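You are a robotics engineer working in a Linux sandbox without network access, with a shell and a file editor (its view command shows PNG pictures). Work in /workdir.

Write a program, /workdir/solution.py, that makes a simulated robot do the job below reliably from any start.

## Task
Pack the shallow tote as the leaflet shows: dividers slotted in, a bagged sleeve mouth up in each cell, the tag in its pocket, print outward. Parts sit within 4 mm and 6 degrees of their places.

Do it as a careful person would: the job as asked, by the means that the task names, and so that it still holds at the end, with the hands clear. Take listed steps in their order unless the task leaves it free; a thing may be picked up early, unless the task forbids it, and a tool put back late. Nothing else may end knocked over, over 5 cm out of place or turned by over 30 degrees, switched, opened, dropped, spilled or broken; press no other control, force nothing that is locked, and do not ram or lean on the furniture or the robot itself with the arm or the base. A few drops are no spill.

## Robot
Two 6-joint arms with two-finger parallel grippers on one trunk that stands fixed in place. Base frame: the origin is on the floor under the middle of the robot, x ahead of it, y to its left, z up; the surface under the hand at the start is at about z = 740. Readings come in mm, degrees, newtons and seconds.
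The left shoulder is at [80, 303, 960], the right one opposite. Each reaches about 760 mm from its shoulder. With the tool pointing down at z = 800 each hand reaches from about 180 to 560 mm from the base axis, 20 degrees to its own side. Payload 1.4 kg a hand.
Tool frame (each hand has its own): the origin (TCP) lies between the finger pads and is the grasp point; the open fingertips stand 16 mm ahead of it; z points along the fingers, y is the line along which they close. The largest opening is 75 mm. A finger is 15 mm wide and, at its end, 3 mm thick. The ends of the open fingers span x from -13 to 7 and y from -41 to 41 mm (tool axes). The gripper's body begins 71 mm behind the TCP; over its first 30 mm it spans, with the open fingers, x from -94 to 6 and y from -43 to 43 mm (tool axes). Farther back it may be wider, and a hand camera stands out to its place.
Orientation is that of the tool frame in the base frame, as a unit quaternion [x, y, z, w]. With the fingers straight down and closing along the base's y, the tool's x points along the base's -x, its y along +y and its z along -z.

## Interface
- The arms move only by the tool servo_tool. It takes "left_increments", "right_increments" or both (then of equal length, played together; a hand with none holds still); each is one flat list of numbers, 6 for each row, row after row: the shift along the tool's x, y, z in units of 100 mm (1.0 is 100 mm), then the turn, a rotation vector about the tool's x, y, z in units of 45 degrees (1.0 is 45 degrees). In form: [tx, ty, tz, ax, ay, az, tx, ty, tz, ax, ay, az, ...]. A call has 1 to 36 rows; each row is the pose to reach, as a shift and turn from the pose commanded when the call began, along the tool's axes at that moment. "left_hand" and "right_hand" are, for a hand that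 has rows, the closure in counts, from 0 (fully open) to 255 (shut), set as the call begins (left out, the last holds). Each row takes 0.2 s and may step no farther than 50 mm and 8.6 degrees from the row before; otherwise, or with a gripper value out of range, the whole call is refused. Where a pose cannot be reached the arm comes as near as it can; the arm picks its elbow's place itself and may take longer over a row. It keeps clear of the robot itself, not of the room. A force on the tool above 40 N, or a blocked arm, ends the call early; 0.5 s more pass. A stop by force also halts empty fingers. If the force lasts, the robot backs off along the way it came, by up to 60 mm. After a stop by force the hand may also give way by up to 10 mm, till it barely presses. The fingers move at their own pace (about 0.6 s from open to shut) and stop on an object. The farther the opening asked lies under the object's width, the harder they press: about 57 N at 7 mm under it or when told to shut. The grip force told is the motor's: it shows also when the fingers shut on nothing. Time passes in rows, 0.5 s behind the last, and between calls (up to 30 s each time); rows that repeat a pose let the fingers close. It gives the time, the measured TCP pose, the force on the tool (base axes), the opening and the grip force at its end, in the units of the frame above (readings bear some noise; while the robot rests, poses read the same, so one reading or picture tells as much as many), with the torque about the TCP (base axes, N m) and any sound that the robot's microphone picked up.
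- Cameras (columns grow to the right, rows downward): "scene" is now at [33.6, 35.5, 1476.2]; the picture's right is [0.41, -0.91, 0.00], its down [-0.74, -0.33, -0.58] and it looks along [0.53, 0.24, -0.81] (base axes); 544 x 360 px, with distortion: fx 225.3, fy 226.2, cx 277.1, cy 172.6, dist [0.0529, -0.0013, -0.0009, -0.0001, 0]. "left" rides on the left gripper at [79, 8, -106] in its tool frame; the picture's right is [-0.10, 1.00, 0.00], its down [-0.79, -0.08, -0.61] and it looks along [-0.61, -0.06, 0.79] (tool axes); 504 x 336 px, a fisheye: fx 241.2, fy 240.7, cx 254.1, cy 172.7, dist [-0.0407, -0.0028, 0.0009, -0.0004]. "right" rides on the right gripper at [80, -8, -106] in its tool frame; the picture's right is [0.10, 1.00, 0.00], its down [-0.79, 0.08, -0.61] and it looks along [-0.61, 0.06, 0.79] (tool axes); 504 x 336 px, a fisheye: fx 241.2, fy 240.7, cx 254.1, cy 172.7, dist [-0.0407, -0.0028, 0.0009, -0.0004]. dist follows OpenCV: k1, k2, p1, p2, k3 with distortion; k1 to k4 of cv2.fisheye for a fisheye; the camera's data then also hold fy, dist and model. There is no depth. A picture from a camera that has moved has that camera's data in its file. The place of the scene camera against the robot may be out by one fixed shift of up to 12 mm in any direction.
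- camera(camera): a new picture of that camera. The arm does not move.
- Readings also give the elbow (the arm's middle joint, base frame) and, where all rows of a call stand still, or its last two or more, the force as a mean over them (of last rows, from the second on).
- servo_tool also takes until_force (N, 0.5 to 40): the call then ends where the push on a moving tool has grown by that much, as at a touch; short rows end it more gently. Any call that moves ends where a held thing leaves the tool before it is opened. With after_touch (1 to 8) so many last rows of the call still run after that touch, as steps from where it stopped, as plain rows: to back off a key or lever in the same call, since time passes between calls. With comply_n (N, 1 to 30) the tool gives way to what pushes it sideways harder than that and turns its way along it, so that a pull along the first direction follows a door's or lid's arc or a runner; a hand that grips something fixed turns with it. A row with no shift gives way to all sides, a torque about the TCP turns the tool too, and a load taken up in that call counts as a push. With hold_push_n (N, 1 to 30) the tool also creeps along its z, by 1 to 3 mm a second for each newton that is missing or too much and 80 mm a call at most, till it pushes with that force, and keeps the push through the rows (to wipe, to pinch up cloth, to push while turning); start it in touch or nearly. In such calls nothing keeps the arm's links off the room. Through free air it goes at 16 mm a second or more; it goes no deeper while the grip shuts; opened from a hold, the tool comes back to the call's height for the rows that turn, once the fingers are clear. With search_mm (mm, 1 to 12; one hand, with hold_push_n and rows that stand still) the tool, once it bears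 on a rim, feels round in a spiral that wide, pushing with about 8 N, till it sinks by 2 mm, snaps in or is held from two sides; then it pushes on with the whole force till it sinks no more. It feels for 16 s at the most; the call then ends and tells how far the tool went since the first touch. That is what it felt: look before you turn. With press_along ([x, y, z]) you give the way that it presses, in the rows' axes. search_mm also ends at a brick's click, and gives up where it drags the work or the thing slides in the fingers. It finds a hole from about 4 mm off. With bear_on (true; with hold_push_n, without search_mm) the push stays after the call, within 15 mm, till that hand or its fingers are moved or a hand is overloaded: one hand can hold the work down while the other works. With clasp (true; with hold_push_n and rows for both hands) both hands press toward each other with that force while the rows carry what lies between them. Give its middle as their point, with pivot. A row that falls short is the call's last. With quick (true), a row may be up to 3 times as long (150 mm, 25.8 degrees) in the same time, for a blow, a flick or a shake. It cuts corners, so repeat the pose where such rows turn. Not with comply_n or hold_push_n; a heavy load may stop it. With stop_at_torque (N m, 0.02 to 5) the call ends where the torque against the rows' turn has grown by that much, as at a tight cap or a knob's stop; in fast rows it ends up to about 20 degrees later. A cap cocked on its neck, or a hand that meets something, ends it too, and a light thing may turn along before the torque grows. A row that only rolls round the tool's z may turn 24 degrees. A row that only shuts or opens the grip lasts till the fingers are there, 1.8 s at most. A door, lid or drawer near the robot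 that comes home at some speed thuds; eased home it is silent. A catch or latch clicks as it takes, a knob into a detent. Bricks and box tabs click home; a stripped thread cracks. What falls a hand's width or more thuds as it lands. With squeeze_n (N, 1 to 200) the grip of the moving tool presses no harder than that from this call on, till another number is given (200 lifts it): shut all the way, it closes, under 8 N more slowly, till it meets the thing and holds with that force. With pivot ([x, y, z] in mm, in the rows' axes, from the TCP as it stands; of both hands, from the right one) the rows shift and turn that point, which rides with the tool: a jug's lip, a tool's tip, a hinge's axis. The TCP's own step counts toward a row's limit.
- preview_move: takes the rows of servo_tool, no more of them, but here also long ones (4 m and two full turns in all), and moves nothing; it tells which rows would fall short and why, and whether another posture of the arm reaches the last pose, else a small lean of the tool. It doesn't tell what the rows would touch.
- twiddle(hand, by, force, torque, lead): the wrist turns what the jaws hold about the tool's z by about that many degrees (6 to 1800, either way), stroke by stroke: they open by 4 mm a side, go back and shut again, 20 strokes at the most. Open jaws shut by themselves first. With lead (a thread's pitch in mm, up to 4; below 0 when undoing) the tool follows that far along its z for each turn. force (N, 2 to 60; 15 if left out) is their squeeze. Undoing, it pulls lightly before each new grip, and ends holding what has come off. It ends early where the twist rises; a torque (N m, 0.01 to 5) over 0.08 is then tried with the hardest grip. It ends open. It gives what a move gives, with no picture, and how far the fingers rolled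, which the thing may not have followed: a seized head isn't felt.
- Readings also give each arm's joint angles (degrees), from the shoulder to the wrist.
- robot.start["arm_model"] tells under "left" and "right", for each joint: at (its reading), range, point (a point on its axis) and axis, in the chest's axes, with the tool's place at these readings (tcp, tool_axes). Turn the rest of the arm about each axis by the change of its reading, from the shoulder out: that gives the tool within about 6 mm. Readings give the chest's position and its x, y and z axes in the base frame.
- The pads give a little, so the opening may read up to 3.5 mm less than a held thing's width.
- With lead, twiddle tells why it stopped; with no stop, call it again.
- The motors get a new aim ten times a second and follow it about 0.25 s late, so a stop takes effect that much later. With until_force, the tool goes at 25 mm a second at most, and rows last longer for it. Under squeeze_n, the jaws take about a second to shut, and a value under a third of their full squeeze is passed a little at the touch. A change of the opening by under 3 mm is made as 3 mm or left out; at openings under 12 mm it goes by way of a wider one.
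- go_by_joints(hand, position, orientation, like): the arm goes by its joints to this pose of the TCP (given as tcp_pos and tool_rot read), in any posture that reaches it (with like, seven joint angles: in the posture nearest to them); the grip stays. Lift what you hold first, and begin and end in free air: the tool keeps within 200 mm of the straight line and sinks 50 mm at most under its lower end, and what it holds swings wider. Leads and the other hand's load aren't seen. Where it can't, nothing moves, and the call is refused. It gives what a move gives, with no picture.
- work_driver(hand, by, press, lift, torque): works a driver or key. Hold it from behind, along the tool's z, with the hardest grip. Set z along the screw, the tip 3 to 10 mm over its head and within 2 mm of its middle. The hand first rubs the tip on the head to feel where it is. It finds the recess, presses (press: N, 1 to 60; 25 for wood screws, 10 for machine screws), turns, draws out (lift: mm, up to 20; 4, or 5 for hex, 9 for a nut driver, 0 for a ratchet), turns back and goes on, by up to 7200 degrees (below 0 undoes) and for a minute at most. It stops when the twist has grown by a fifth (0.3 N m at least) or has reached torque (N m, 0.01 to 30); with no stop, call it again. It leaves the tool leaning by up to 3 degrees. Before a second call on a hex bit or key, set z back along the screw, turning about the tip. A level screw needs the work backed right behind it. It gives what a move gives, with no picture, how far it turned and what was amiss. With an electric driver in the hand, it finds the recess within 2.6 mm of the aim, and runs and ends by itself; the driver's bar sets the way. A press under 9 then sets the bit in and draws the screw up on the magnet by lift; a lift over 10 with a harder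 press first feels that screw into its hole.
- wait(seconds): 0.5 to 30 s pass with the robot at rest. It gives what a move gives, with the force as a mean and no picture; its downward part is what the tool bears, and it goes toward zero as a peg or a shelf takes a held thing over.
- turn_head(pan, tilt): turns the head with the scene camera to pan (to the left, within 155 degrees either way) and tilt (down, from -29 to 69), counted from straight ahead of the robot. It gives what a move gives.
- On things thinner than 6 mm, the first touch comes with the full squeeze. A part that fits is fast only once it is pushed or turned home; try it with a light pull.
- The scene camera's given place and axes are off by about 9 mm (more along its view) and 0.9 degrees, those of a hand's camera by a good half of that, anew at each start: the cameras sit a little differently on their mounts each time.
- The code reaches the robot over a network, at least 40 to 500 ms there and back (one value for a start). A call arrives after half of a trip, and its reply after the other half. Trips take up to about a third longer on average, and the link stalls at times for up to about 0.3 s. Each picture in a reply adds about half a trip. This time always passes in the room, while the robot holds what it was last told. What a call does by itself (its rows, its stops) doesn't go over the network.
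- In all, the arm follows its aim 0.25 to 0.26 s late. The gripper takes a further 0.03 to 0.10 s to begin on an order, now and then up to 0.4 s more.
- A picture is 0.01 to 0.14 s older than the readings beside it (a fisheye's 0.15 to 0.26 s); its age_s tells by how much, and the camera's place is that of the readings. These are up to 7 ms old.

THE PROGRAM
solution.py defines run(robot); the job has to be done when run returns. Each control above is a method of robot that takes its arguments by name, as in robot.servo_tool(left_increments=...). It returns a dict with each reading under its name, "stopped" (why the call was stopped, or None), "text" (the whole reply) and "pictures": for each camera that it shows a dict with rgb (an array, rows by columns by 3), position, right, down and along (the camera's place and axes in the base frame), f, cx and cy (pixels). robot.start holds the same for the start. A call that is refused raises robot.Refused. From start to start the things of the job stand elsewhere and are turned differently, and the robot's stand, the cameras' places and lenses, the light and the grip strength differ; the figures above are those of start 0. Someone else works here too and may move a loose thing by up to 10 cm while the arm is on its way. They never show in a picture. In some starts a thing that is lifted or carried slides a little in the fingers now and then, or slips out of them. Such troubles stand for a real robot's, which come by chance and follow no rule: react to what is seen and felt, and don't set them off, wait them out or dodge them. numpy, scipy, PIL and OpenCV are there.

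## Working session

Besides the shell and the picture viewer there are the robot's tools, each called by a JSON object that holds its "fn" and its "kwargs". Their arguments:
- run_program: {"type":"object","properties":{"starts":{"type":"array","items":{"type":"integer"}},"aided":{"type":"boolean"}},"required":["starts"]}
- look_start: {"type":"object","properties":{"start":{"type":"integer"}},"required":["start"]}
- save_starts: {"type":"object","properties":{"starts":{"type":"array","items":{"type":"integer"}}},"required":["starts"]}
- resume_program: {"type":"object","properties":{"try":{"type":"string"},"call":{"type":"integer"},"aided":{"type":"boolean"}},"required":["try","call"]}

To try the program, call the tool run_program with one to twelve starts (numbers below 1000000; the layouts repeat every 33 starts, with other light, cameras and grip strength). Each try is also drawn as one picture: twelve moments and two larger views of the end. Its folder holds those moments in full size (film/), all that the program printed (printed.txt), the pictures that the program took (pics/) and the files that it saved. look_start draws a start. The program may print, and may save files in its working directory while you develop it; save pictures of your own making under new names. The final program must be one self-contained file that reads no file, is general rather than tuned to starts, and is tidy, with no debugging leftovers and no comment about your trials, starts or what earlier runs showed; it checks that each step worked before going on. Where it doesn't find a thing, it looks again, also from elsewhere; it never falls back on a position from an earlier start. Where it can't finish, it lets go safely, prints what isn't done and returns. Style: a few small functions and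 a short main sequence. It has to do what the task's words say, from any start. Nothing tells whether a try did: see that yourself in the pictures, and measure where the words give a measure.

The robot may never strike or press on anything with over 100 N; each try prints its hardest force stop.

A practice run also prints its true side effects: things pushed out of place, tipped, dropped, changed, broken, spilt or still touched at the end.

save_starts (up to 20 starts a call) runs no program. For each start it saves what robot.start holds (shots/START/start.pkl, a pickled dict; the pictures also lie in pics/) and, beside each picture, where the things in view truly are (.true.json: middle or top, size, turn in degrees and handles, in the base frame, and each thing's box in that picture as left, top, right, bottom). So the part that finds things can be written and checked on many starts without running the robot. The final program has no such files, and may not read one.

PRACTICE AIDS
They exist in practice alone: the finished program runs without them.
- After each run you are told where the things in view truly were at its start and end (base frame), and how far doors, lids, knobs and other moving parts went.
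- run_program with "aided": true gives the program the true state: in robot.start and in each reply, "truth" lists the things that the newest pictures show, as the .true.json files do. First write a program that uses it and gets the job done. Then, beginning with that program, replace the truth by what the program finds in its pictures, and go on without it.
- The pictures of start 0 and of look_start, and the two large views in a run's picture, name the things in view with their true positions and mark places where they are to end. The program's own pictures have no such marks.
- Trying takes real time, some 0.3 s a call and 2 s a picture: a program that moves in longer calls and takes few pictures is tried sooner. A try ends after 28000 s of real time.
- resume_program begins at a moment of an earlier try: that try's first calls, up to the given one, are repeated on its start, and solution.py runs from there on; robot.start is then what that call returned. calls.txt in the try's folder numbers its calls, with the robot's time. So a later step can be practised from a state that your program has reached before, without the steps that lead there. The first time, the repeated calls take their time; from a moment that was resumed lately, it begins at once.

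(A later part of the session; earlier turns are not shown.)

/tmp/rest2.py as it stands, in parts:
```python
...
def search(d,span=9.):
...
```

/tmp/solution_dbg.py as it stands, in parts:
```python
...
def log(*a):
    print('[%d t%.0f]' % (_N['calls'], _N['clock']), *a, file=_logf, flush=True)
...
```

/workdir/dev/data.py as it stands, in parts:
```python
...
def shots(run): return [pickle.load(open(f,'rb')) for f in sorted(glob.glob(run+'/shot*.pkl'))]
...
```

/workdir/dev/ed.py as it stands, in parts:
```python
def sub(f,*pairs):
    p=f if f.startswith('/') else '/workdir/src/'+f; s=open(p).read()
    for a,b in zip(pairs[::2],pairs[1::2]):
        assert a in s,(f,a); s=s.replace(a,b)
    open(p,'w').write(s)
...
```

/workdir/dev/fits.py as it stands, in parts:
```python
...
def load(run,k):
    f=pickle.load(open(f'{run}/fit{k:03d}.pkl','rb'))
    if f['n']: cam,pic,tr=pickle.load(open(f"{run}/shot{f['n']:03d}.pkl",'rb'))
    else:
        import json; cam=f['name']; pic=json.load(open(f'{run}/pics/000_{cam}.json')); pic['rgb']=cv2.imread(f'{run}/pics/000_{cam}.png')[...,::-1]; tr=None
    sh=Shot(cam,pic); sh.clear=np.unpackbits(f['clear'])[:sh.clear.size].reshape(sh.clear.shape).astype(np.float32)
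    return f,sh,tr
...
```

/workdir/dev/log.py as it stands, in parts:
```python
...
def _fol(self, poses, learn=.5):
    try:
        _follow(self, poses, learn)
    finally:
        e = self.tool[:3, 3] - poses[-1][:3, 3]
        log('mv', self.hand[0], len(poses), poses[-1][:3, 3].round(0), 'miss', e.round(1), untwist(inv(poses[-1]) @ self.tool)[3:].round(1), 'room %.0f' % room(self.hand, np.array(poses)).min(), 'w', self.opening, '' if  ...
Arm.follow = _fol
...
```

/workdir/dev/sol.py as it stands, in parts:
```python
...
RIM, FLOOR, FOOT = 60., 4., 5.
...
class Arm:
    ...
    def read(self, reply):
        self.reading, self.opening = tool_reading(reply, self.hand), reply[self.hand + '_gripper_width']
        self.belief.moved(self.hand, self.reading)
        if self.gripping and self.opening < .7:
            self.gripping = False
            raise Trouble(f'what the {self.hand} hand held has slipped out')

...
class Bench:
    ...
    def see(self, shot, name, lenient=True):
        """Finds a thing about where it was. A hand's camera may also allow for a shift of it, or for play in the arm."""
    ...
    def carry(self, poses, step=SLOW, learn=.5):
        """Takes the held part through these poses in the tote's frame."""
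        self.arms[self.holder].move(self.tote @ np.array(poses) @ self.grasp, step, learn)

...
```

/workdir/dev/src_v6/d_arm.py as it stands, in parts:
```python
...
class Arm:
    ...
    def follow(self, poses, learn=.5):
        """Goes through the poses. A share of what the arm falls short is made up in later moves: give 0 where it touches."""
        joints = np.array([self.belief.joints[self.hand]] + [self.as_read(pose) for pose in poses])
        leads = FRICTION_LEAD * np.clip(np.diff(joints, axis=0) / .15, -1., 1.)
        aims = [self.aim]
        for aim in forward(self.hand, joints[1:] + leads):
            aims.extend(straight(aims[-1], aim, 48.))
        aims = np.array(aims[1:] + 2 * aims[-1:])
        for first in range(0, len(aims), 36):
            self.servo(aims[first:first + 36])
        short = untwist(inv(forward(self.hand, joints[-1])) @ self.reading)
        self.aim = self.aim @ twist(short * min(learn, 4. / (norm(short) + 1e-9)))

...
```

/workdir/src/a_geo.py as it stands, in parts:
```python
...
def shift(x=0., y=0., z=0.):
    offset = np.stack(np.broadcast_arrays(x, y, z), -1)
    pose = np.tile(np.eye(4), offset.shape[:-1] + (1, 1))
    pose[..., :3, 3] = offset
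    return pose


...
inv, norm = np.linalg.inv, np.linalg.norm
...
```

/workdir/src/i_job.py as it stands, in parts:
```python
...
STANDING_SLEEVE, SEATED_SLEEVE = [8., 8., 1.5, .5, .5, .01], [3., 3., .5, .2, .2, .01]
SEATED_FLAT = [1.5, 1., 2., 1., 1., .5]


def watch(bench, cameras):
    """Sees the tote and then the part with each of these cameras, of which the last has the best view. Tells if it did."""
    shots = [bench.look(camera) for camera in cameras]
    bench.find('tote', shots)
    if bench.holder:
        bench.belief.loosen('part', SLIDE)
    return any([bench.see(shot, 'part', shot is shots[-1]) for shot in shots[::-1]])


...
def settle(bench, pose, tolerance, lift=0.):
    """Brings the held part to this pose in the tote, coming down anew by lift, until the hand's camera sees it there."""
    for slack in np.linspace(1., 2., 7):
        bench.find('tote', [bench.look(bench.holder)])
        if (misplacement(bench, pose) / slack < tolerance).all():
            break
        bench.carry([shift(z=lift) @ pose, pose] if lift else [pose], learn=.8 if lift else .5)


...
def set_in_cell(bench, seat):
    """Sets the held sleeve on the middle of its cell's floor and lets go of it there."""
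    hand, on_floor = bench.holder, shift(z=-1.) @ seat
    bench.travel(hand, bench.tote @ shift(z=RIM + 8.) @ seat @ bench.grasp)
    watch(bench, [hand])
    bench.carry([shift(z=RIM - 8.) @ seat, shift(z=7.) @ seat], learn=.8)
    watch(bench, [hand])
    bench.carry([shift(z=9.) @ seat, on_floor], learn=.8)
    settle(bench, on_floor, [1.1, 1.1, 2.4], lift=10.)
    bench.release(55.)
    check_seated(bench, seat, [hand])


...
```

View /tmp/a.png

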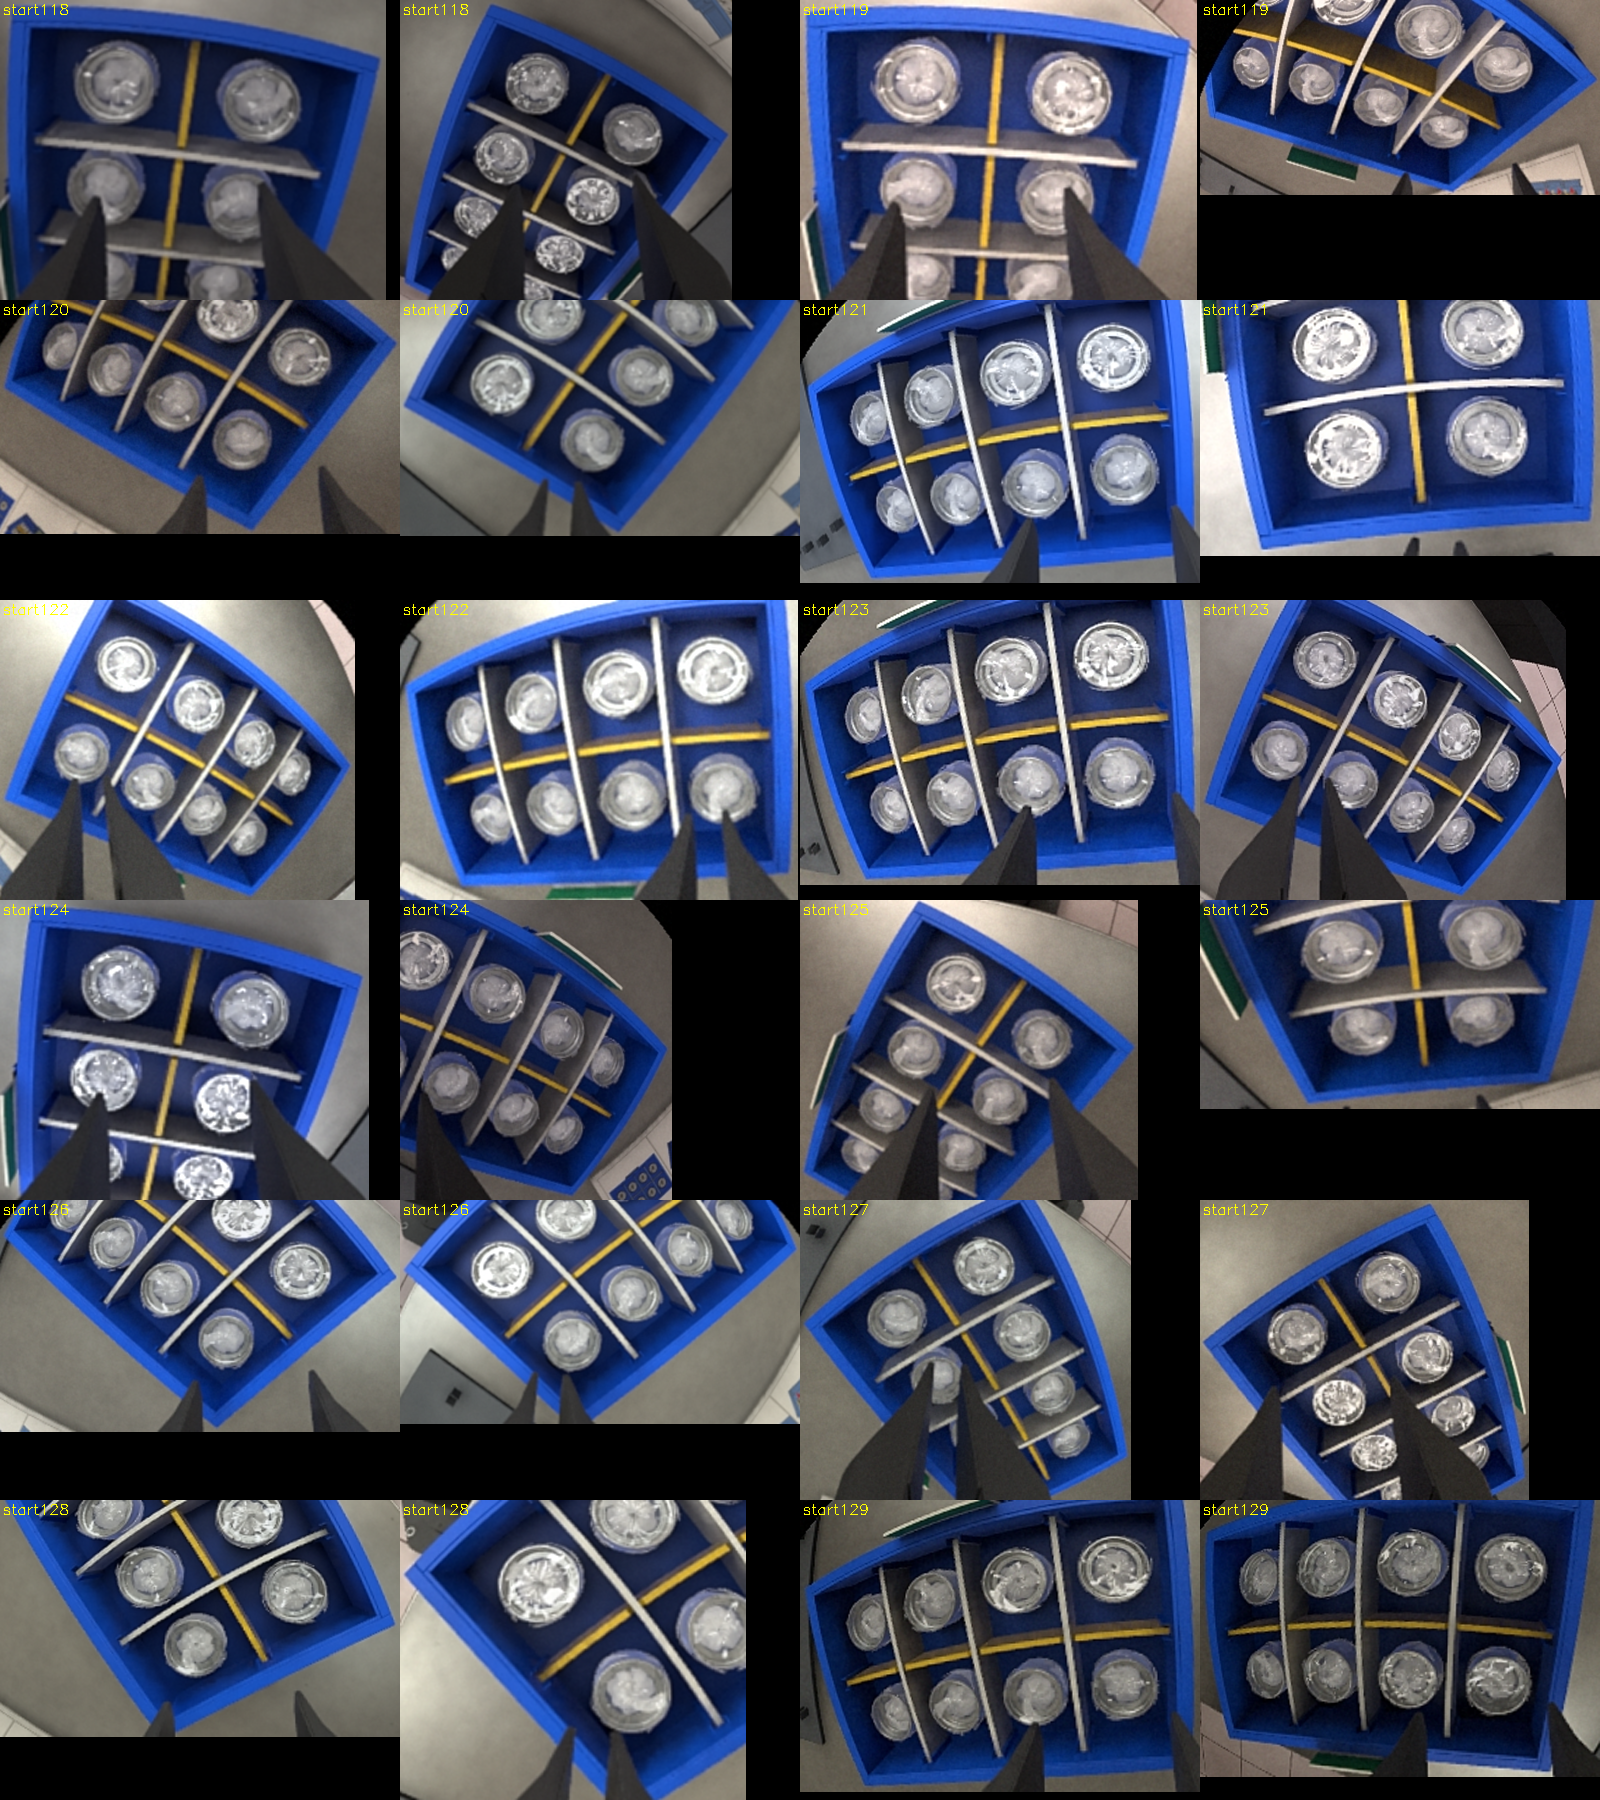

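```bash
cd /workdir; sed -n 222,262p runs/031_start120/calls.txt | tr '\n' ';'; echo; ls runs/031_start120/pics | grep png | sed -n 84,104p | tr '\n' ' '; ls runs/031_start120; python - <<'E'
import cv2,glob,json,numpy as np
ps=sorted(glob.glob('/workdir/runs/031_start120/pics/*.png'),key=lambda p:int(p.split('/')[-1].split('_')[0]))
cam=[int(l.split()[0]) for l in open('/workdir/runs/031_start120/calls.txt') if 'camera' in l]
print(len(ps),len(cam),ps[0],ps[3])
print(json.load(open(ps[90][:-3]+'json')).keys())
E
```

```text
222 368.3 s camera;223 370.5 s servo_tool;224 370.6 s camera;225 372.4 s servo_tool;226 374.0 s servo_tool;227 376.6 s servo_tool;228 376.8 s camera;229 379.4 s servo_tool;230 379.5 s camera;231 381.7 s servo_tool;232 381.8 s camera;233 383.5 s servo_tool;234 383.7 s camera;235 385.4 s servo_tool;236 385.5 s camera;237 387.3 s servo_tool;238 387.4 s camera;239 389.1 s servo_tool;240 389.3 s camera;241 391.0 s servo_tool;242 391.1 s camera;243 392.9 s servo_tool;244 393.0 s camera;245 394.7 s servo_tool;246 395.6 s servo_tool;247 402.5 s servo_tool;248 403.6 s turn_head;249 403.7 s camera;250 409.5 s servo_tool;251 409.6 s camera;252 415.6 s servo_tool;253 416.8 s turn_head;254 416.9 s camera;255 418.1 s servo_tool;256 424.6 s servo_tool;257 424.8 s camera;258 427.1 s servo_tool;259 427.2 s camera;260 429.0 s servo_tool;261 430.5 s servo_tool;262 432.5 s servo_tool;
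235_left.png 237_left.png 242_left.png 244_left.png 246_left.png 248_left.png 250_left.png 253_left.png 256_left.png 259_left.png 263_left.png 265_left.png 267_left.png 269_left.png 271_left.png 273_left.png 275_left.png 278_left.png 280_left.png 285_scene.png 287_left.png calls.txt
film
film.png
pics
printed.txt
solution.py
161 158 /workdir/runs/031_start120/pics/000_scene.png /workdir/runs/031_start120/pics/006_scene.png
dict_keys(['position', 'right', 'down', 'along', 'f', 'cx', 'cy', 'fy', 'dist', 'model', 'age_s'])
```

```bash
cd /workdir; python - <<'E'
import cv2,glob,json,numpy as np
ps=sorted(glob.glob('/workdir/runs/031_start120/pics/*.png'),key=lambda p:int(p.split('/')[-1].split('_')[0]))[3:]
cam=[int(l.split()[0]) for l in open('/workdir/runs/031_start120/calls.txt') if 'camera' in l]
T=[]
for n,p in zip(cam,ps):
    if n in (222,224,228,230,232,234,238,244,251):
        j=json.load(open(p[:-3]+'json')); im=cv2.resize(cv2.imread(p),(504,336)); cv2.putText(im,str(n),(2,16),0,.6,(0,255,255),2); T.append(im)
    if 220<n<256: print(n,p[-14:],np.round(json.load(open(p[:-3]+'json'))['position'],1))
cv2.imwrite('/tmp/a.png',np.vstack([np.hstack(T[i:i+3]) for i in range(0,9,3)]))
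E
```

```text
222 s/256_left.png [247.4 223.7 906.7]
224 s/259_left.png [244.1 226.  869. ]
228 s/263_left.png [405.3 249.5 919.2]
230 s/265_left.png [406.1 247.3 867.8]
232 s/267_left.png [404.2 226.2 872.2]
234 s/269_left.png [405.7 225.2 872.8]
236 s/271_left.png [405.9 225.1 872.4]
238 s/273_left.png [405.8 225.  871.9]
240 s/275_left.png [405.6 225.4 870.4]
242 s/278_left.png [406.  225.4 869.9]
244 s/280_left.png [405.8 225.1 869.1]
249 /285_scene.png [  38.    11.9 1473.8]
251 s/287_left.png [361.8 131.9 993.4]
254 /290_scene.png [  38.    11.9 1473.8]
```

View /tmp/a.png

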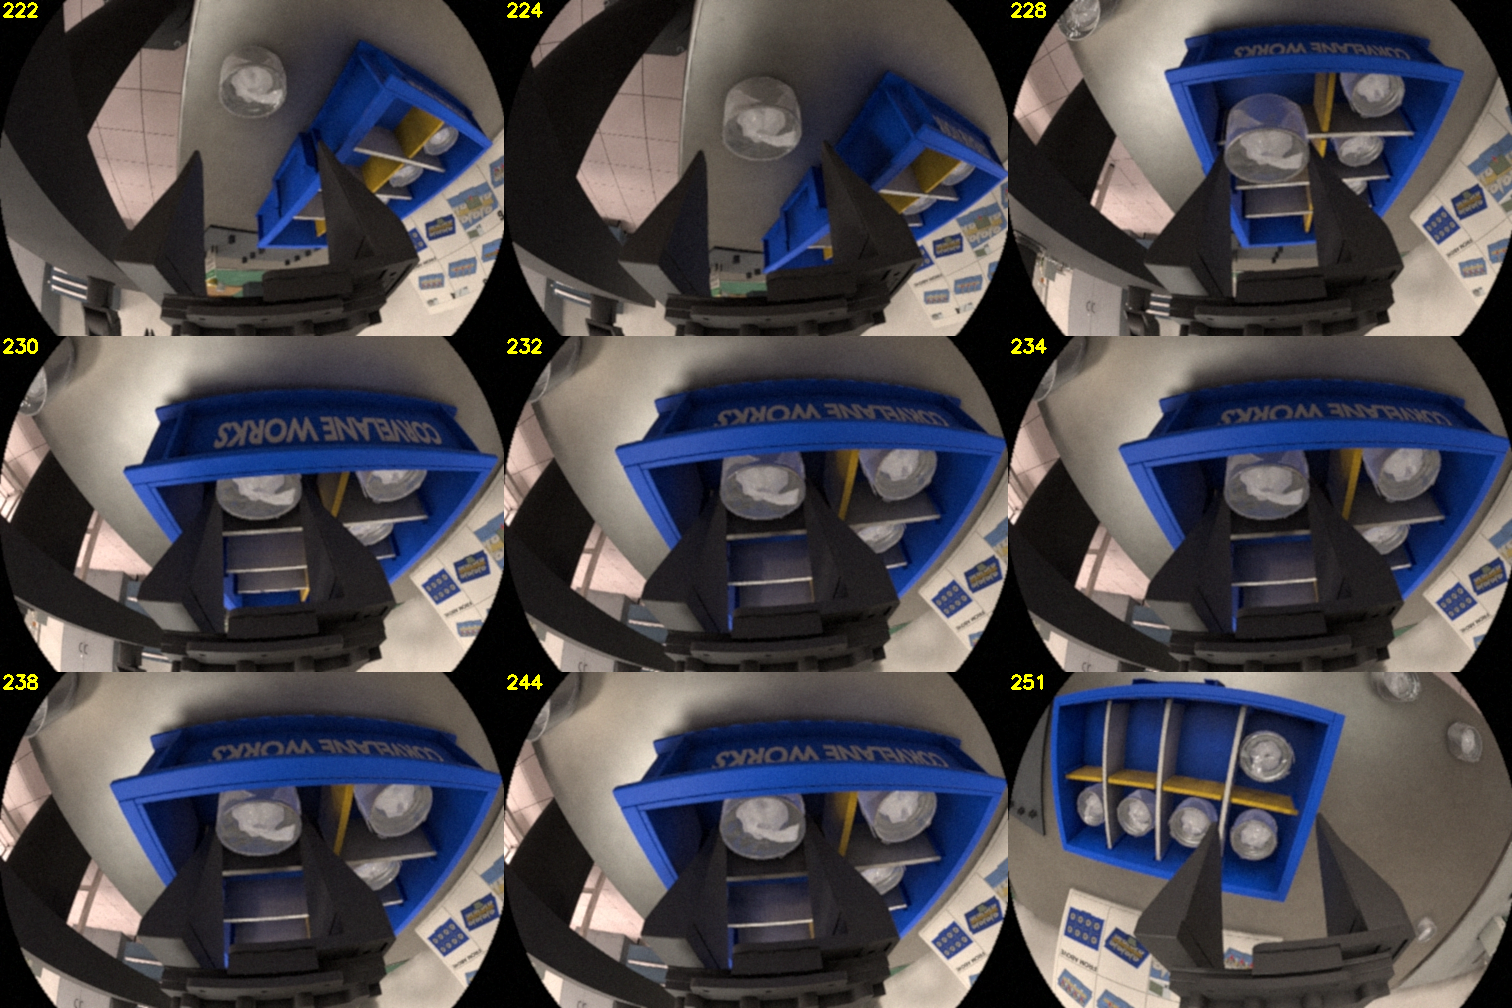

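```bash
cd /workdir; python - <<'E'
import glob,re,numpy as np,collections
it=collections.Counter(); wide=[]; long=[]
for f in sorted(glob.glob('runs/02[1236]*/log.txt')+glob.glob('runs/030*/log.txt')):
    s=open(f).read()
    for m in re.finditer(r'== set_in_cell step (\d+)\n(.*?)(?=== )',s,re.S):
        L=m.group(2).splitlines()
        if not any('grip' in l for l in L): continue
        end=[i for i,l in enumerate(L) if 'grip' in l][0]; L=L[:end]
        mv=[i for i,l in enumerate(L) if '] mv ' in l and '135 -580' not in l and '135 580' not in l]
        it[len(mv)-3]+=1
        if len(mv)<3: continue
        for k,(a,b) in enumerate(((mv[0],mv[1]),(mv[1],mv[2]))):
            for l in L[a:b]:
                if 'part ok' in l:
                    off=np.array(re.search(r'\[([-\d. ]+)\] m',l).group(1).split(),float)
                    if 'W(' in l or abs(off[4])>2.5: wide.append((k,f[5:17],l.split('part ok')[1]))
        if len(mv)-3>=4: long.append((f[5:17],m.group(1),[re.search(r'miss (\[.*?\])',L[i]).group(1) for i in mv[2:]]))
print(sorted(it.items()))
print(sum(w[0]==0 for w in wide),sum(w[0]==1 for w in wide))
for w in wide:
    if w[0]==1: print(*w)
for l in long[:14]: print(l[0],l[1],*l[2])
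E
```

```text
[(0, 140), (1, 79), (2, 64), (3, 38), (4, 50), (5, 9), (6, 2), (7, 8)]
0 9
1 021_start49/  W(41) 54 0.50/0.46 [-2.3 -0.3 2.9 0.3 2.5 0] m1.0 seat [-1.3 0.1 8 -0.1 2.6 0.2] err [-3 0 3] tilt 1/3
1 022_start51/  W(31) 31 0.34/0.25 [-3.6 0.1 1 -0.1 -1.8 0] m0.6 seat [-6.1 2.1 4.6 0.2 -1.3 0.2] err [-2 -2 1] tilt 2/1
1 022_start58/  W(27) 34 0.38/0.30 [-4.8 0.1 1.5 0.1 -2.1 0] m0.8 seat [-6 1.7 5.5 0.8 -1.6 0] err [-3 -2 1] tilt 2/2
1 022_start65/  W(37) 53 0.48/0.48 [6.5 -0.3 -3.2 0.1 -0.9 0] m1.1 seat [4.4 -3.9 1.3 -0.2 -0.1 0.1] err [6 -2 -3] tilt 1/0
1 023_start73/  W(31) 36 0.38/0.32 [-2.9 -0.3 2 0.5 1.4 0] m1.1 seat [-5.9 -1.8 6.6 0.2 1.7 0] err [-5 -2 3] tilt 1/2
1 023_start74/  W(31) 39 0.39/0.35 [-1.1 0 -0.1 0 -2.1 0] m0.4 seat [-4.5 -2.8 4.9 -0.1 -1.6 0.2] err [1 1 0] tilt 2/2
1 030_start110  W(31) 41 0.41/0.34 [0 0.3 -0.7 0 -2.9 0] m0.8 seat [-2.3 2 1.4 -0.1 -2.1 0.3] err [1 1 -2] tilt 2/2
1 030_start112  W(32) 37 0.38/0.37 [-1.3 -0.3 0.8 0.4 0 0] m0.8 seat [-3.8 -0.4 4.5 0.2 0.8 0.1] err [-2 2 0] tilt 2/1
1 030_start117  W(43) 55 0.56/0.51 [1.5 -0.5 -1 0.3 -0.3 0] m0.9 seat [1.6 -0.1 5.1 0.5 0 0] err [4 0 -2] tilt 2/0
021_start36/ 7 [0.5 0.3 0.7] [-1.9 1.5 0.5] [0.6 -1.4 0.9] [1.5 -1.1 0.7] [-0.5 2.9 0.6]
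021_start36/ 9 [-1.2 0.3 1.8] [0.7 -0.4 1.6] [-0.2 -0.4 2] [0.8 -0.9 1.5] [1.1 -0.3 1.8]
021_start36/ 9 [0.3 0.2 1.9] [0.6 0.2 1.9] [-0.6 1.2 1.7] [0.7 -0.7 2.2] [1.1 0.3 1.9]
021_start36/ 11 [1.9 0.6 1.3] [-0.6 -1.7 1.2] [0.3 -0.8 1] [0.5 -2.5 0.8] [-0.3 -1.1 0.7]
021_start37/ 4 [2.4 -0.1 1.3] [0.5 -0.3 1.7] [0.6 -0.1 1.6] [2.7 -0.2 1.1] [-0.3 -0.1 1.8]
021_start40/ 4 [2.5 -1 0.6] [-1 0.2 0.8] [-1.7 0.6 1.2] [0.7 -2.1 0.7] [-0.9 -0.7 0.7]
021_start40/ 4 [0.4 1 0.4] [-0.8 -1.2 0.4] [0.7 0.2 0.7] [-0.1 -0.4 0.3] [0.7 -1.6 0.6]
021_start40/ 4 [0.7 0.7 0.5] [0.6 -2 0.7] [1.3 -1 0.6] [1.3 -1.3 0.5] [-0.5 1 0.8]
021_start40/ 5 [-0.9 -0.1 1] [0.5 -0.4 1.9] [1.1 -0.5 0.9] [0.7 -0.6 0.6] [-2 -0.3 0.6]
021_start40/ 8 [0.1 2.1 1.4] [-0.3 0.2 0.2] [-1 1.3 0.6] [-0.3 0.9 0.1] [0.5 -0.6 0.5]
021_start40/ 9 [-0.7 0.3 4.5] [0.1 0.8 4.2] [1.1 0 3] [0.9 0.6 2.4] [0.9 0.5 2.1]
021_start40/ 10 [1.1 0.1 1.9] [0.6 0.4 1.8] [-0.8 1.9 1.5] [0.1 0.6 1.6] [-0.5 -0.1 1.3]
021_start40/ 11 [0.6 -0.5 0.6] [0.1 1.7 0.7] [1 -0.7 0.9] [0.7 -0.6 0.6] [0.2 0.8 0.7]
021_start41/ 5 [0 0.4 1.9] [2.8 -1.1 1.8] [0.8 -0.6 1.6] [-1 0.1 1.7] [2.8 -0.8 1.8]
```

```bash
cd /workdir; python - <<'E'
import sys; sys.path.insert(0,'dev')
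from ed import *
sub('i_job.py',
"def watch(bench, cameras):","def watch(bench, cameras, lenient=True):",
"bench.see(shot, 'part', shot is shots[-1])","bench.see(shot, 'part', lenient and shot is shots[-1])",
"""    bench.carry([shift(z=RIM - 8.) @ seat, shift(z=7.) @ seat], learn=.8)
    watch(bench, [hand])
""","""    bench.carry([shift(z=RIM - 8.) @ seat, shift(z=7.) @ seat], learn=.8)
    watch(bench, [hand], lenient=False)
""",
"learn=.8 if lift else .5)","learn=MOSTLY_SIDEWAYS if lift else .5)",
"SEATED_FLAT = [1.5, 1., 2., 1., 1., .5]\n","SEATED_FLAT = [1.5, 1., 2., 1., 1., .5]\nMOSTLY_SIDEWAYS = np.array([.8, .8, .25, .8, .8, .8])\n")
sub('d_arm.py',"short * min(learn, 4. / (norm(short) + 1e-9))","short * np.minimum(learn, 4. / (norm(short) + 1e-9))")
sub('/workdir/dev/log.py',"'' if learn else 'c'","'' if np.any(learn) else 'c'")
E
python dev/build.py log.py
```

```text
(no output)
```

{"fn": "run_program", "kwargs": {"starts": [119,120,121,122,126,127], "aided": true}}

```text
start 119: the program ran to its end; ended at 631 s after 363 calls; force stops 0; side effects: none; picture: runs/032_start119/film.png
truly, at the start (base frame, mm): shallow blue tote middle [491.0, -47.0, 770.0], turned -5.0 degrees; long divider middle [502.0, -307.0, 768.0], turned 12.0 degrees; cross divider middle [561.0, -344.0, 768.0], turned 12.0 degrees; cross divider middle [570.0, -391.0, 768.0], turned 12.0 degrees; cross divider middle [580.0, -438.0, 768.0], turned 12.0 degrees; green tote tag middle [411.0, -435.0, 783.0], turned -78.0 degrees; small bagged sleeve middle [427.0, 124.0, 755.0], turned -92.0 degrees; small bagged sleeve middle [336.0, 300.0, 755.0], turned -18.0 degrees; small bagged sleeve middle [426.0, 425.0, 755.0], turned 37.0 degrees; small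 bagged sleeve middle [302.0, 412.0, 755.0], turned 76.0 degrees; small bagged sleeve middle [503.0, 225.0, 755.0], turned -99.0 degrees; small bagged sleeve middle [571.0, 340.0, 755.0], turned 96.0 degrees; small bagged sleeve middle [600.0, 204.0, 755.0], turned 26.0 degrees; small bagged sleeve middle [419.0, 240.0, 755.0], turned 129.0 degrees; divider stand middle [514.0, -378.0, 753.0], turned -78.0 degrees
truly, at the end (base frame, mm): shallow blue tote middle [464.0, 106.0, 770.0], turned -27.0 degrees; long divider middle [466.0, 109.0, 764.0], turned -27.0 degrees; cross divider middle [465.0, 109.0, 764.0], turned 63.0 degrees; cross divider middle [404.0, 140.0, 764.0], turned 63.0 degrees; cross divider middle [527.0, 78.0, 764.0], turned 63.0 degrees; green tote tag middle [420.0, 18.0, 785.0], turned -27.0 degrees; small bagged sleeve middle [455.0, 166.0, 759.0], turned 166.0 degrees; small bagged sleeve middle [414.0, 87.0, 759.0], turned -45.0 degrees; small bagged sleeve middle [579.0, 103.0, 759.0], turned 10.0 degrees; small bagged sleeve middle [475.0, 55.0, 759.0], turned 4.0 degrees; small bagged sleeve middle [516.0, 133.0, 759.0], turned -20.0 degrees; small bagged sleeve middle [392.0, 195.0, 759.0], turned 85.0 degrees; small bagged sleeve middle [538.0, 23.0, 759.0], turned -46.0 degrees; small bagged sleeve middle [354.0, 117.0, 759.0], turned 102.0 degrees
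errors 0.6 1.0 1.0 0.4 2.0 1.2 0.9 1.1 1.1 1.7 1.5 0.4 0.8
calls 363 shots 139 clock 630.3 real 473

start 120: the program ran to its end; ended at 698 s after 400 calls; force stops 0; side effects: none; picture: runs/032_start120/film.png
truly, at the start (base frame, mm): shallow blue tote middle [469.0, 45.0, 770.0], turned -95.0 degrees; long divider middle [439.0, -223.0, 768.0], turned -10.0 degrees; cross divider middle [480.0, -279.0, 768.0], turned -10.0 degrees; cross divider middle [472.0, -326.0, 768.0], turned -10.0 degrees; cross divider middle [464.0, -373.0, 768.0], turned -10.0 degrees; green tote tag middle [308.0, -308.0, 783.0], turned -100.0 degrees; small bagged sleeve middle [552.0, 257.0, 755.0], turned -103.0 degrees; small bagged sleeve middle [623.0, 516.0, 755.0], turned -56.0 degrees; small bagged sleeve middle [404.0, 304.0, 755.0], turned 34.0 degrees; small bagged sleeve middle [295.0, 137.0, 755.0], turned -111.0 degrees; small bagged sleeve middle [281.0, 249.0, 755.0], turned -37.0 degrees; small bagged sleeve middle [445.0, 462.0, 755.0], turned 138.0 degrees; small bagged sleeve middle [636.0, 248.0, 755.0], turned -167.0 degrees; small bagged sleeve middle [299.0, 376.0, 755.0], turned -160.0 degrees; divider stand middle [424.0, -293.0, 753.0], turned -100.0 degrees
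truly, at the end (base frame, mm): shallow blue tote middle [449.0, 43.0, 770.0], turned -89.0 degrees; long divider middle [453.0, 43.0, 764.0], turned 91.0 degrees; cross divider middle [453.0, 43.0, 764.0], turned 1.0 degrees; cross divider middle [452.0, 112.0, 764.0], turned 1.0 degrees; cross divider middle [455.0, -26.0, 764.0], turned 1.0 degrees; green tote tag middle [351.0, 42.0, 785.0], turned -89.0 degrees; small bagged sleeve middle [498.0, 77.0, 759.0], turned -180.0 degrees; small bagged sleeve middle [411.0, -62.0, 759.0], turned 153.0 degrees; small bagged sleeve middle [498.0, -60.0, 759.0], turned -39.0 degrees; small bagged sleeve middle [406.0, 145.0, 759.0], turned -49.0 degrees; small bagged sleeve middle [409.0, 7.0, 759.0], turned -65.0 degrees; small bagged sleeve middle [497.0, 7.0, 759.0], turned 35.0 degrees; small bagged sleeve middle [496.0, 146.0, 759.0], turned 124.0 degrees; small bagged sleeve middle [408.0, 75.0, 759.0], turned 67.0 degrees; yellow grease tin middle [365.0, -795.0, 755.0], turned -100.0 degrees; blue bearing box middle [320.0, -890.0, 751.0], turned -84.0 degrees
t273 step 4 set_in_cell what the left hand held has slipped out
Setback: what the left hand held has slipped out.
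t296 inspect 3 views: up 0.41 inv 0.28 lying 0.26 (rev 0.22) -> (array([618, 270, 755]), 0) truth [626.0, 259.0, 755.0] 0
t330 step 5 take_sleeve a sleeve is not where it was
Setback: a sleeve is not where it was.
t352 inspect 3 views: up 0.42 inv 0.27 lying 0.24 (rev 0.21) -> (array([618, 254, 755]), 0) truth [629.0, 245.0, 755.0] 0
t520 step 11 set_down what the left hand held has slipped out
Setback: what the left hand held has slipped out.
t541 inspect 3 views: up 0.37 inv 0.28 lying 0.26 (rev 0.20) -> (array([598, 525, 755]), 0) truth [614.0, 511.0, 755.0] 0
errors 0.1 0.1 0.2 0.8 1.9 1.7 2.6 1.3 1.5 1.8 0.8 0.7 0.7
calls 400 shots 156 clock 697.4 real 504

start 121: the program ran to its end; ended at 809 s after 421 calls; force stops 0; side effects: none; picture: runs/032_start121/film.png
truly, at the start (base frame, mm): shallow blue tote middle [545.0, 109.0, 770.0], turned -85.0 degrees; long divider middle [492.0, -174.0, 768.0], turned 27.0 degrees; cross divider middle [558.0, -195.0, 768.0], turned 27.0 degrees; cross divider middle [580.0, -237.0, 768.0], turned 27.0 degrees; cross divider middle [601.0, -280.0, 768.0], turned 27.0 degrees; green tote tag middle [438.0, -322.0, 783.0], turned -63.0 degrees; small bagged sleeve middle [655.0, 414.0, 755.0], turned 56.0 degrees; small bagged sleeve middle [429.0, 332.0, 755.0], turned -107.0 degrees; small bagged sleeve middle [298.0, 366.0, 755.0], turned -44.0 degrees; small bagged sleeve middle [717.0, 287.0, 755.0], turned -19.0 degrees; small bagged sleeve middle [633.0, 528.0, 755.0], turned -44.0 degrees; small bagged sleeve middle [343.0, 491.0, 755.0], turned 135.0 degrees; small bagged sleeve middle [362.0, 166.0, 755.0], turned 47.0 degrees; small bagged sleeve middle [338.0, 279.0, 755.0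], turned -15.0 degrees; divider stand middle [522.0, -240.0, 753.0], turned -63.0 degrees; yellow grease tin middle [415.0, -745.0, 755.0], turned -100.0 degrees
truly, at the end (base frame, mm): shallow blue tote middle [469.0, 66.0, 770.0], turned -68.0 degrees; long divider middle [472.0, 67.0, 764.0], turned 112.0 degrees; cross divider middle [473.0, 68.0, 764.0], turned 22.0 degrees; cross divider middle [447.0, 132.0, 764.0], turned 21.0 degrees; cross divider middle [498.0, 4.0, 764.0], turned 22.0 degrees; green tote tag middle [377.0, 30.0, 785.0], turned -68.0 degrees; small bagged sleeve middle [468.0, -44.0, 759.0], turned -42.0 degrees; small bagged sleeve middle [502.0, 116.0, 759.0], turned 170.0 degrees; small bagged sleeve middle [392.0, 148.0, 759.0], turned -156.0 degrees; small bagged sleeve middle [419.0, 85.0, 759.0], turned -101.0 degrees; small bagged sleeve middle [445.0, 20.0, 759.0], turned -156.0 degrees; small bagged sleeve middle [526.0, 53.0, 759.0], turned 23.0 degrees; small bagged sleeve middle [476.0, 181.0, 759.0], turned 115.0 degrees; small bagged sleeve middle [551.0, -13.0, 759.0], turned -37.0 degrees; yellow grease tin middle [415.0, -745.0, 755.0], turned -100.0 degrees; blue bearing box middle [370.0, -840.0, 751.0], turned -84.0 degrees
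errors 0.9 0.6 0.5 0.7 1.1 1.0 1.2 2.1 0.9 2.2 1.3 2.9 1.2
calls 421 shots 160 clock 808.7 real 582

start 122: the program ran to its end; ended at 566 s after 356 calls; force stops 0; side effects: none; picture: runs/032_start122/film.png
truly, at the start (base frame, mm): shallow blue tote middle [379.0, 154.0, 770.0], turned 179.0 degrees; long divider middle [462.0, -77.0, 768.0], turned -29.0 degrees; cross divider middle [483.0, -143.0, 768.0], turned -29.0 degrees; cross divider middle [460.0, -185.0, 768.0], turned -29.0 degrees; cross divider middle [437.0, -227.0, 768.0], turned -29.0 degrees; green tote tag middle [310.0, -116.0, 783.0], turned -119.0 degrees; small bagged sleeve middle [236.0, 405.0, 755.0], turned -13.0 degrees; small bagged sleeve middle [337.0, 346.0, 755.0], turned 135.0 degrees; small bagged sleeve middle [303.0, 636.0, 755.0], turned 55.0 degrees; small bagged sleeve middle [240.0, 307.0, 755.0], turned 9.0 degrees; small bagged sleeve middle [541.0, 314.0, 755.0], turned 113.0 degrees; small bagged sleeve middle [430.0, 394.0, 755.0], turned -15.0 degrees; small bagged sleeve middle [511.0, 407.0, 755.0], turned 31.0 degrees; small bagged sleeve middle [423.0, 476.0, 755.0], turned 66.0 degrees; divider stand middle [425.0, -139.0, 753.0], turned -119.0 degrees; yellow grease tin middle [315.0, -745.0, 755.0], turned -100.0 degrees
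truly, at the end (base frame, mm): shallow blue tote middle [426.0, 180.0, 770.0], turned -126.0 degrees; long divider middle [428.0, 178.0, 764.0], turned 54.0 degrees; cross divider middle [429.0, 178.0, 764.0], turned 144.0 degrees; cross divider middle [469.0, 234.0, 764.0], turned 144.0 degrees; cross divider middle [387.0, 122.0, 764.0], turned 144.0 degrees; green tote tag middle [346.0, 238.0, 785.0], turned -126.0 degrees; small bagged sleeve middle [371.0, 176.0, 759.0], turned 70.0 degrees; small bagged sleeve middle [413.0, 231.0, 759.0], turned 173.0 degrees; small bagged sleeve middle [444.0, 122.0, 759.0], turned 48.0 degrees; small bagged sleeve middle [331.0, 118.0, 759.0], turned 2.0 degrees; small bagged sleeve middle [526.0, 235.0, 759.0], turned 151.0 degrees; small bagged sleeve middle [456.0, 289.0, 759.0], turned -142.0 degrees; small bagged sleeve middle [485.0, 179.0, 759.0], turned 84.0 degrees; small bagged sleeve middle [403.0, 66.0, 759.0], turned 104.0 degrees; yellow grease tin middle [315.0, -745.0, 755.0], turned -100.0 degrees; blue bearing box middle [270.0, -840.0, 751.0], turned -84.0 degrees
Setback: the sleeve's seat is out of reach.
errors 1.3 0.4 1.0 1.7 0.7 0.7 1.8 1.7 1.9 0.9 2.0 2.0 0.6
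calls 356 shots 146 clock 566.1 real 457

start 126: the program ran to its end; ended at 726 s after 435 calls; force stops 0; side effects: none; picture: runs/032_start126/film.png
truly, at the start (base frame, mm): shallow blue tote middle [496.0, 30.0, 770.0], turned 117.0 degrees; long divider middle [483.0, -218.0, 768.0], turned -5.0 degrees; cross divider middle [528.0, -270.0, 768.0], turned -5.0 degrees; cross divider middle [524.0, -318.0, 768.0], turned -5.0 degrees; cross divider middle [519.0, -366.0, 768.0], turned -5.0 degrees; green tote tag middle [358.0, -314.0, 783.0], turned -95.0 degrees; small bagged sleeve middle [484.0, 588.0, 755.0], turned -108.0 degrees; small bagged sleeve middle [440.0, 387.0, 755.0], turned 162.0 degrees; small bagged sleeve middle [504.0, 298.0, 755.0], turned -9.0 degrees; small bagged sleeve middle [316.0, 411.0, 755.0], turned -19.0 degrees; small bagged sleeve middle [714.0, 460.0, 755.0], turned 37.0 degrees; small bagged sleeve middle [629.0, 398.0, 755.0], turned 140.0 degrees; small bagged sleeve middle [631.0, 277.0, 755.0], turned 166.0 degrees; small bagged sleeve middle [390.0, 520.0, 755.0], turned -149.0 degrees; divider stand middle [474.0, -289.0, 753.0], turned -95.0 degrees
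truly, at the end (base frame, mm): shallow blue tote middle [481.0, 66.0, 770.0], turned 33.0 degrees; long divider middle [480.0, 69.0, 764.0], turned 33.0 degrees; cross divider middle [480.0, 68.0, 764.0], turned -57.0 degrees; cross divider middle [422.0, 31.0, 764.0], turned -57.0 degrees; cross divider middle [538.0, 106.0, 764.0], turned -57.0 degrees; green tote tag middle [535.0, -17.0, 785.0], turned 33.0 degrees; small bagged sleeve middle [591.0, 89.0, 759.0], turned 87.0 degrees; small bagged sleeve middle [486.0, 125.0, 759.0], turned 15.0 degrees; small bagged sleeve middle [368.0, 48.0, 759.0], turned -156.0 degrees; small bagged sleeve middle [544.0, 163.0, 759.0], turned 179.0 degrees; small bagged sleeve middle [418.0, -25.0, 759.0], turned -95.0 degrees; small bagged sleeve middle [475.0, 12.0, 759.0], turned -7.0 degrees; small bagged sleeve middle [532.0, 50.0, 759.0], turned 33.0 degrees; small bagged sleeve middle [428.0, 87.0, 759.0], turned 34.0 degrees; yellow grease tin middle [415.0, -795.0, 755.0], turned -100.0 degrees
t206 step 4 take_sleeve a sleeve is not where it was
Setback: a sleeve is not where it was.
t234 inspect 3 views: up 0.43 inv 0.30 lying 0.27 (rev 0.24) -> (array([554, 596, 755]), 0) truth [540.0, 591.0, 755.0] 0
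errors 1.2 1.8 1.3 1.6 2.1 2.5 2.5 2.2 2.2 1.5 0.8 0.8 0.8
calls 435 shots 164 clock 726.1 real 548

start 127: the program ran to its end; ended at 867 s after 418 calls; force stops 0; side effects: cell sleeve0 is still touched; picture: runs/032_start127/film.png
truly, at the start (base frame, mm): shallow blue tote middle [515.0, -13.0, 770.0], turned 79.0 degrees; long divider middle [453.0, -252.0, 768.0], turned -10.0 degrees; cross divider middle [494.0, -308.0, 768.0], turned -10.0 degrees; cross divider middle [486.0, -355.0, 768.0], turned -10.0 degrees; cross divider middle [478.0, -403.0, 768.0], turned -10.0 degrees; green tote tag middle [322.0, -338.0, 783.0], turned -100.0 degrees; small bagged sleeve middle [339.0, 60.0, 755.0], turned -162.0 degrees; small bagged sleeve middle [440.0, 242.0, 755.0], turned -142.0 degrees; small bagged sleeve middle [377.0, 359.0, 755.0], turned -125.0 degrees; small bagged sleeve middle [527.0, 331.0, 755.0], turned -84.0 degrees; small bagged sleeve middle [295.0, 245.0, 755.0], turned -155.0 degrees; small bagged sleeve middle [338.0, 471.0, 755.0], turned 79.0 degrees; small bagged sleeve middle [525.0, 202.0, 755.0], turned -113.0 degrees; small bagged sleeve middle [329.0, 163.0, 755.0], turned -108.0 degrees; divider stand middle [438.0, -323.0, 753.0], turned -100.0 degrees
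truly, at the end (base frame, mm): shallow blue tote middle [416.0, -17.0, 770.0], turned 56.0 degrees; long divider middle [413.0, -14.0, 764.0], turned 56.0 degrees; cross divider middle [413.0, -14.0, 764.0], turned -34.0 degrees; cross divider middle [374.0, -72.0, 764.0], turned -34.0 degrees; cross divider middle [452.0, 43.0, 764.0], turned -34.0 degrees; green tote tag middle [322.0, -338.0, 783.0], turned -100.0 degrees; small bagged sleeve middle [73.0, -161.0, 72.0], turned -163.0 degrees; small bagged sleeve middle [395.0, 39.0, 759.0], turned -69.0 degrees; small bagged sleeve middle [391.0, -126.0, 759.0], turned 126.0 degrees; small bagged sleeve middle [357.0, -16.0, 759.0], turned 156.0 degrees; small bagged sleeve middle [469.0, -11.0, 759.0], turned -53.0 degrees; small bagged sleeve middle [434.0, 98.0, 759.0], turned -75.0 degrees; small bagged sleeve middle [318.0, -74.0, 759.0], turned 122.0 degrees; small bagged sleeve middle [430.0, -68.0, 759.0], turned -98.0 degrees; yellow grease tin middle [365.0, -845.0, 755.0], turned -100.0 degrees
t234 step 3 set_down what the left hand held has slipped out
Setback: what the left hand held has slipped out.
t261 inspect 3 views: up 0.48 inv 0.57 lying 0.28 (rev 0.23) -> (array([370, 200, 755]), 180) truth [377.0, 203.0, 755.0] 180
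t406 step 5 set_in_cell what the left hand held has slipped out
Setback: what the left hand held has slipped out.
t433 inspect 3 views: up 0.45 inv 0.35 lying 0.26 (rev 0.24) -> (array([514, 310, 755]), 0) truth [518.0, 316.0, 755.0] 0
t482 step 5 check_seated the sleeve is not in the middle of its seat
Setback: the sleeve is not in the middle of its seat.
t650 step 8 check_seated the sleeve is not in the middle of its seat
Setback: the sleeve is not in the middle of its seat.
t803 step 11 set_down the right arm stopped: row 3 (row 3: the arm would meet the robot's body; short by 4.0 mm and 0.0 degrees)
Setback: the right arm stopped: row 3 (row 3: the arm would meet the robot's body; short by 4.0 mm and 0.0 degrees).
t817 step 11 plan_drag the tote cannot be brought within reach
Setback: the tote cannot be brought within reach.
t823 step 11 plan_drag the tote cannot be brought within reach
Setback: the tote cannot be brought within reach.
t828 step 11 plan_drag the tote cannot be brought within reach
Setback: the tote cannot be brought within reach.
t833 step 11 plan_drag the tote cannot be brought within reach
Setback: the tote cannot be brought within reach.
t838 step 11 plan_drag the tote cannot be brought within reach
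Setback: the tote cannot be brought within reach.
t844 step 11 plan_drag the tote cannot be brought within reach
Setback: the tote cannot be brought within reach.
t849 step 11 plan_drag the tote cannot be brought within reach
Setback: the tote cannot be brought within reach.
Stopped: there were too many setbacks in one step.
Not in place: sleeve, tag
errors 0.8 0.8 0.1 0.9 2.1 2.5 0.3 1.7 0.4 0.4 0.1 69.4 318.7
calls 418 shots 163 clock 865.9 real 632
```

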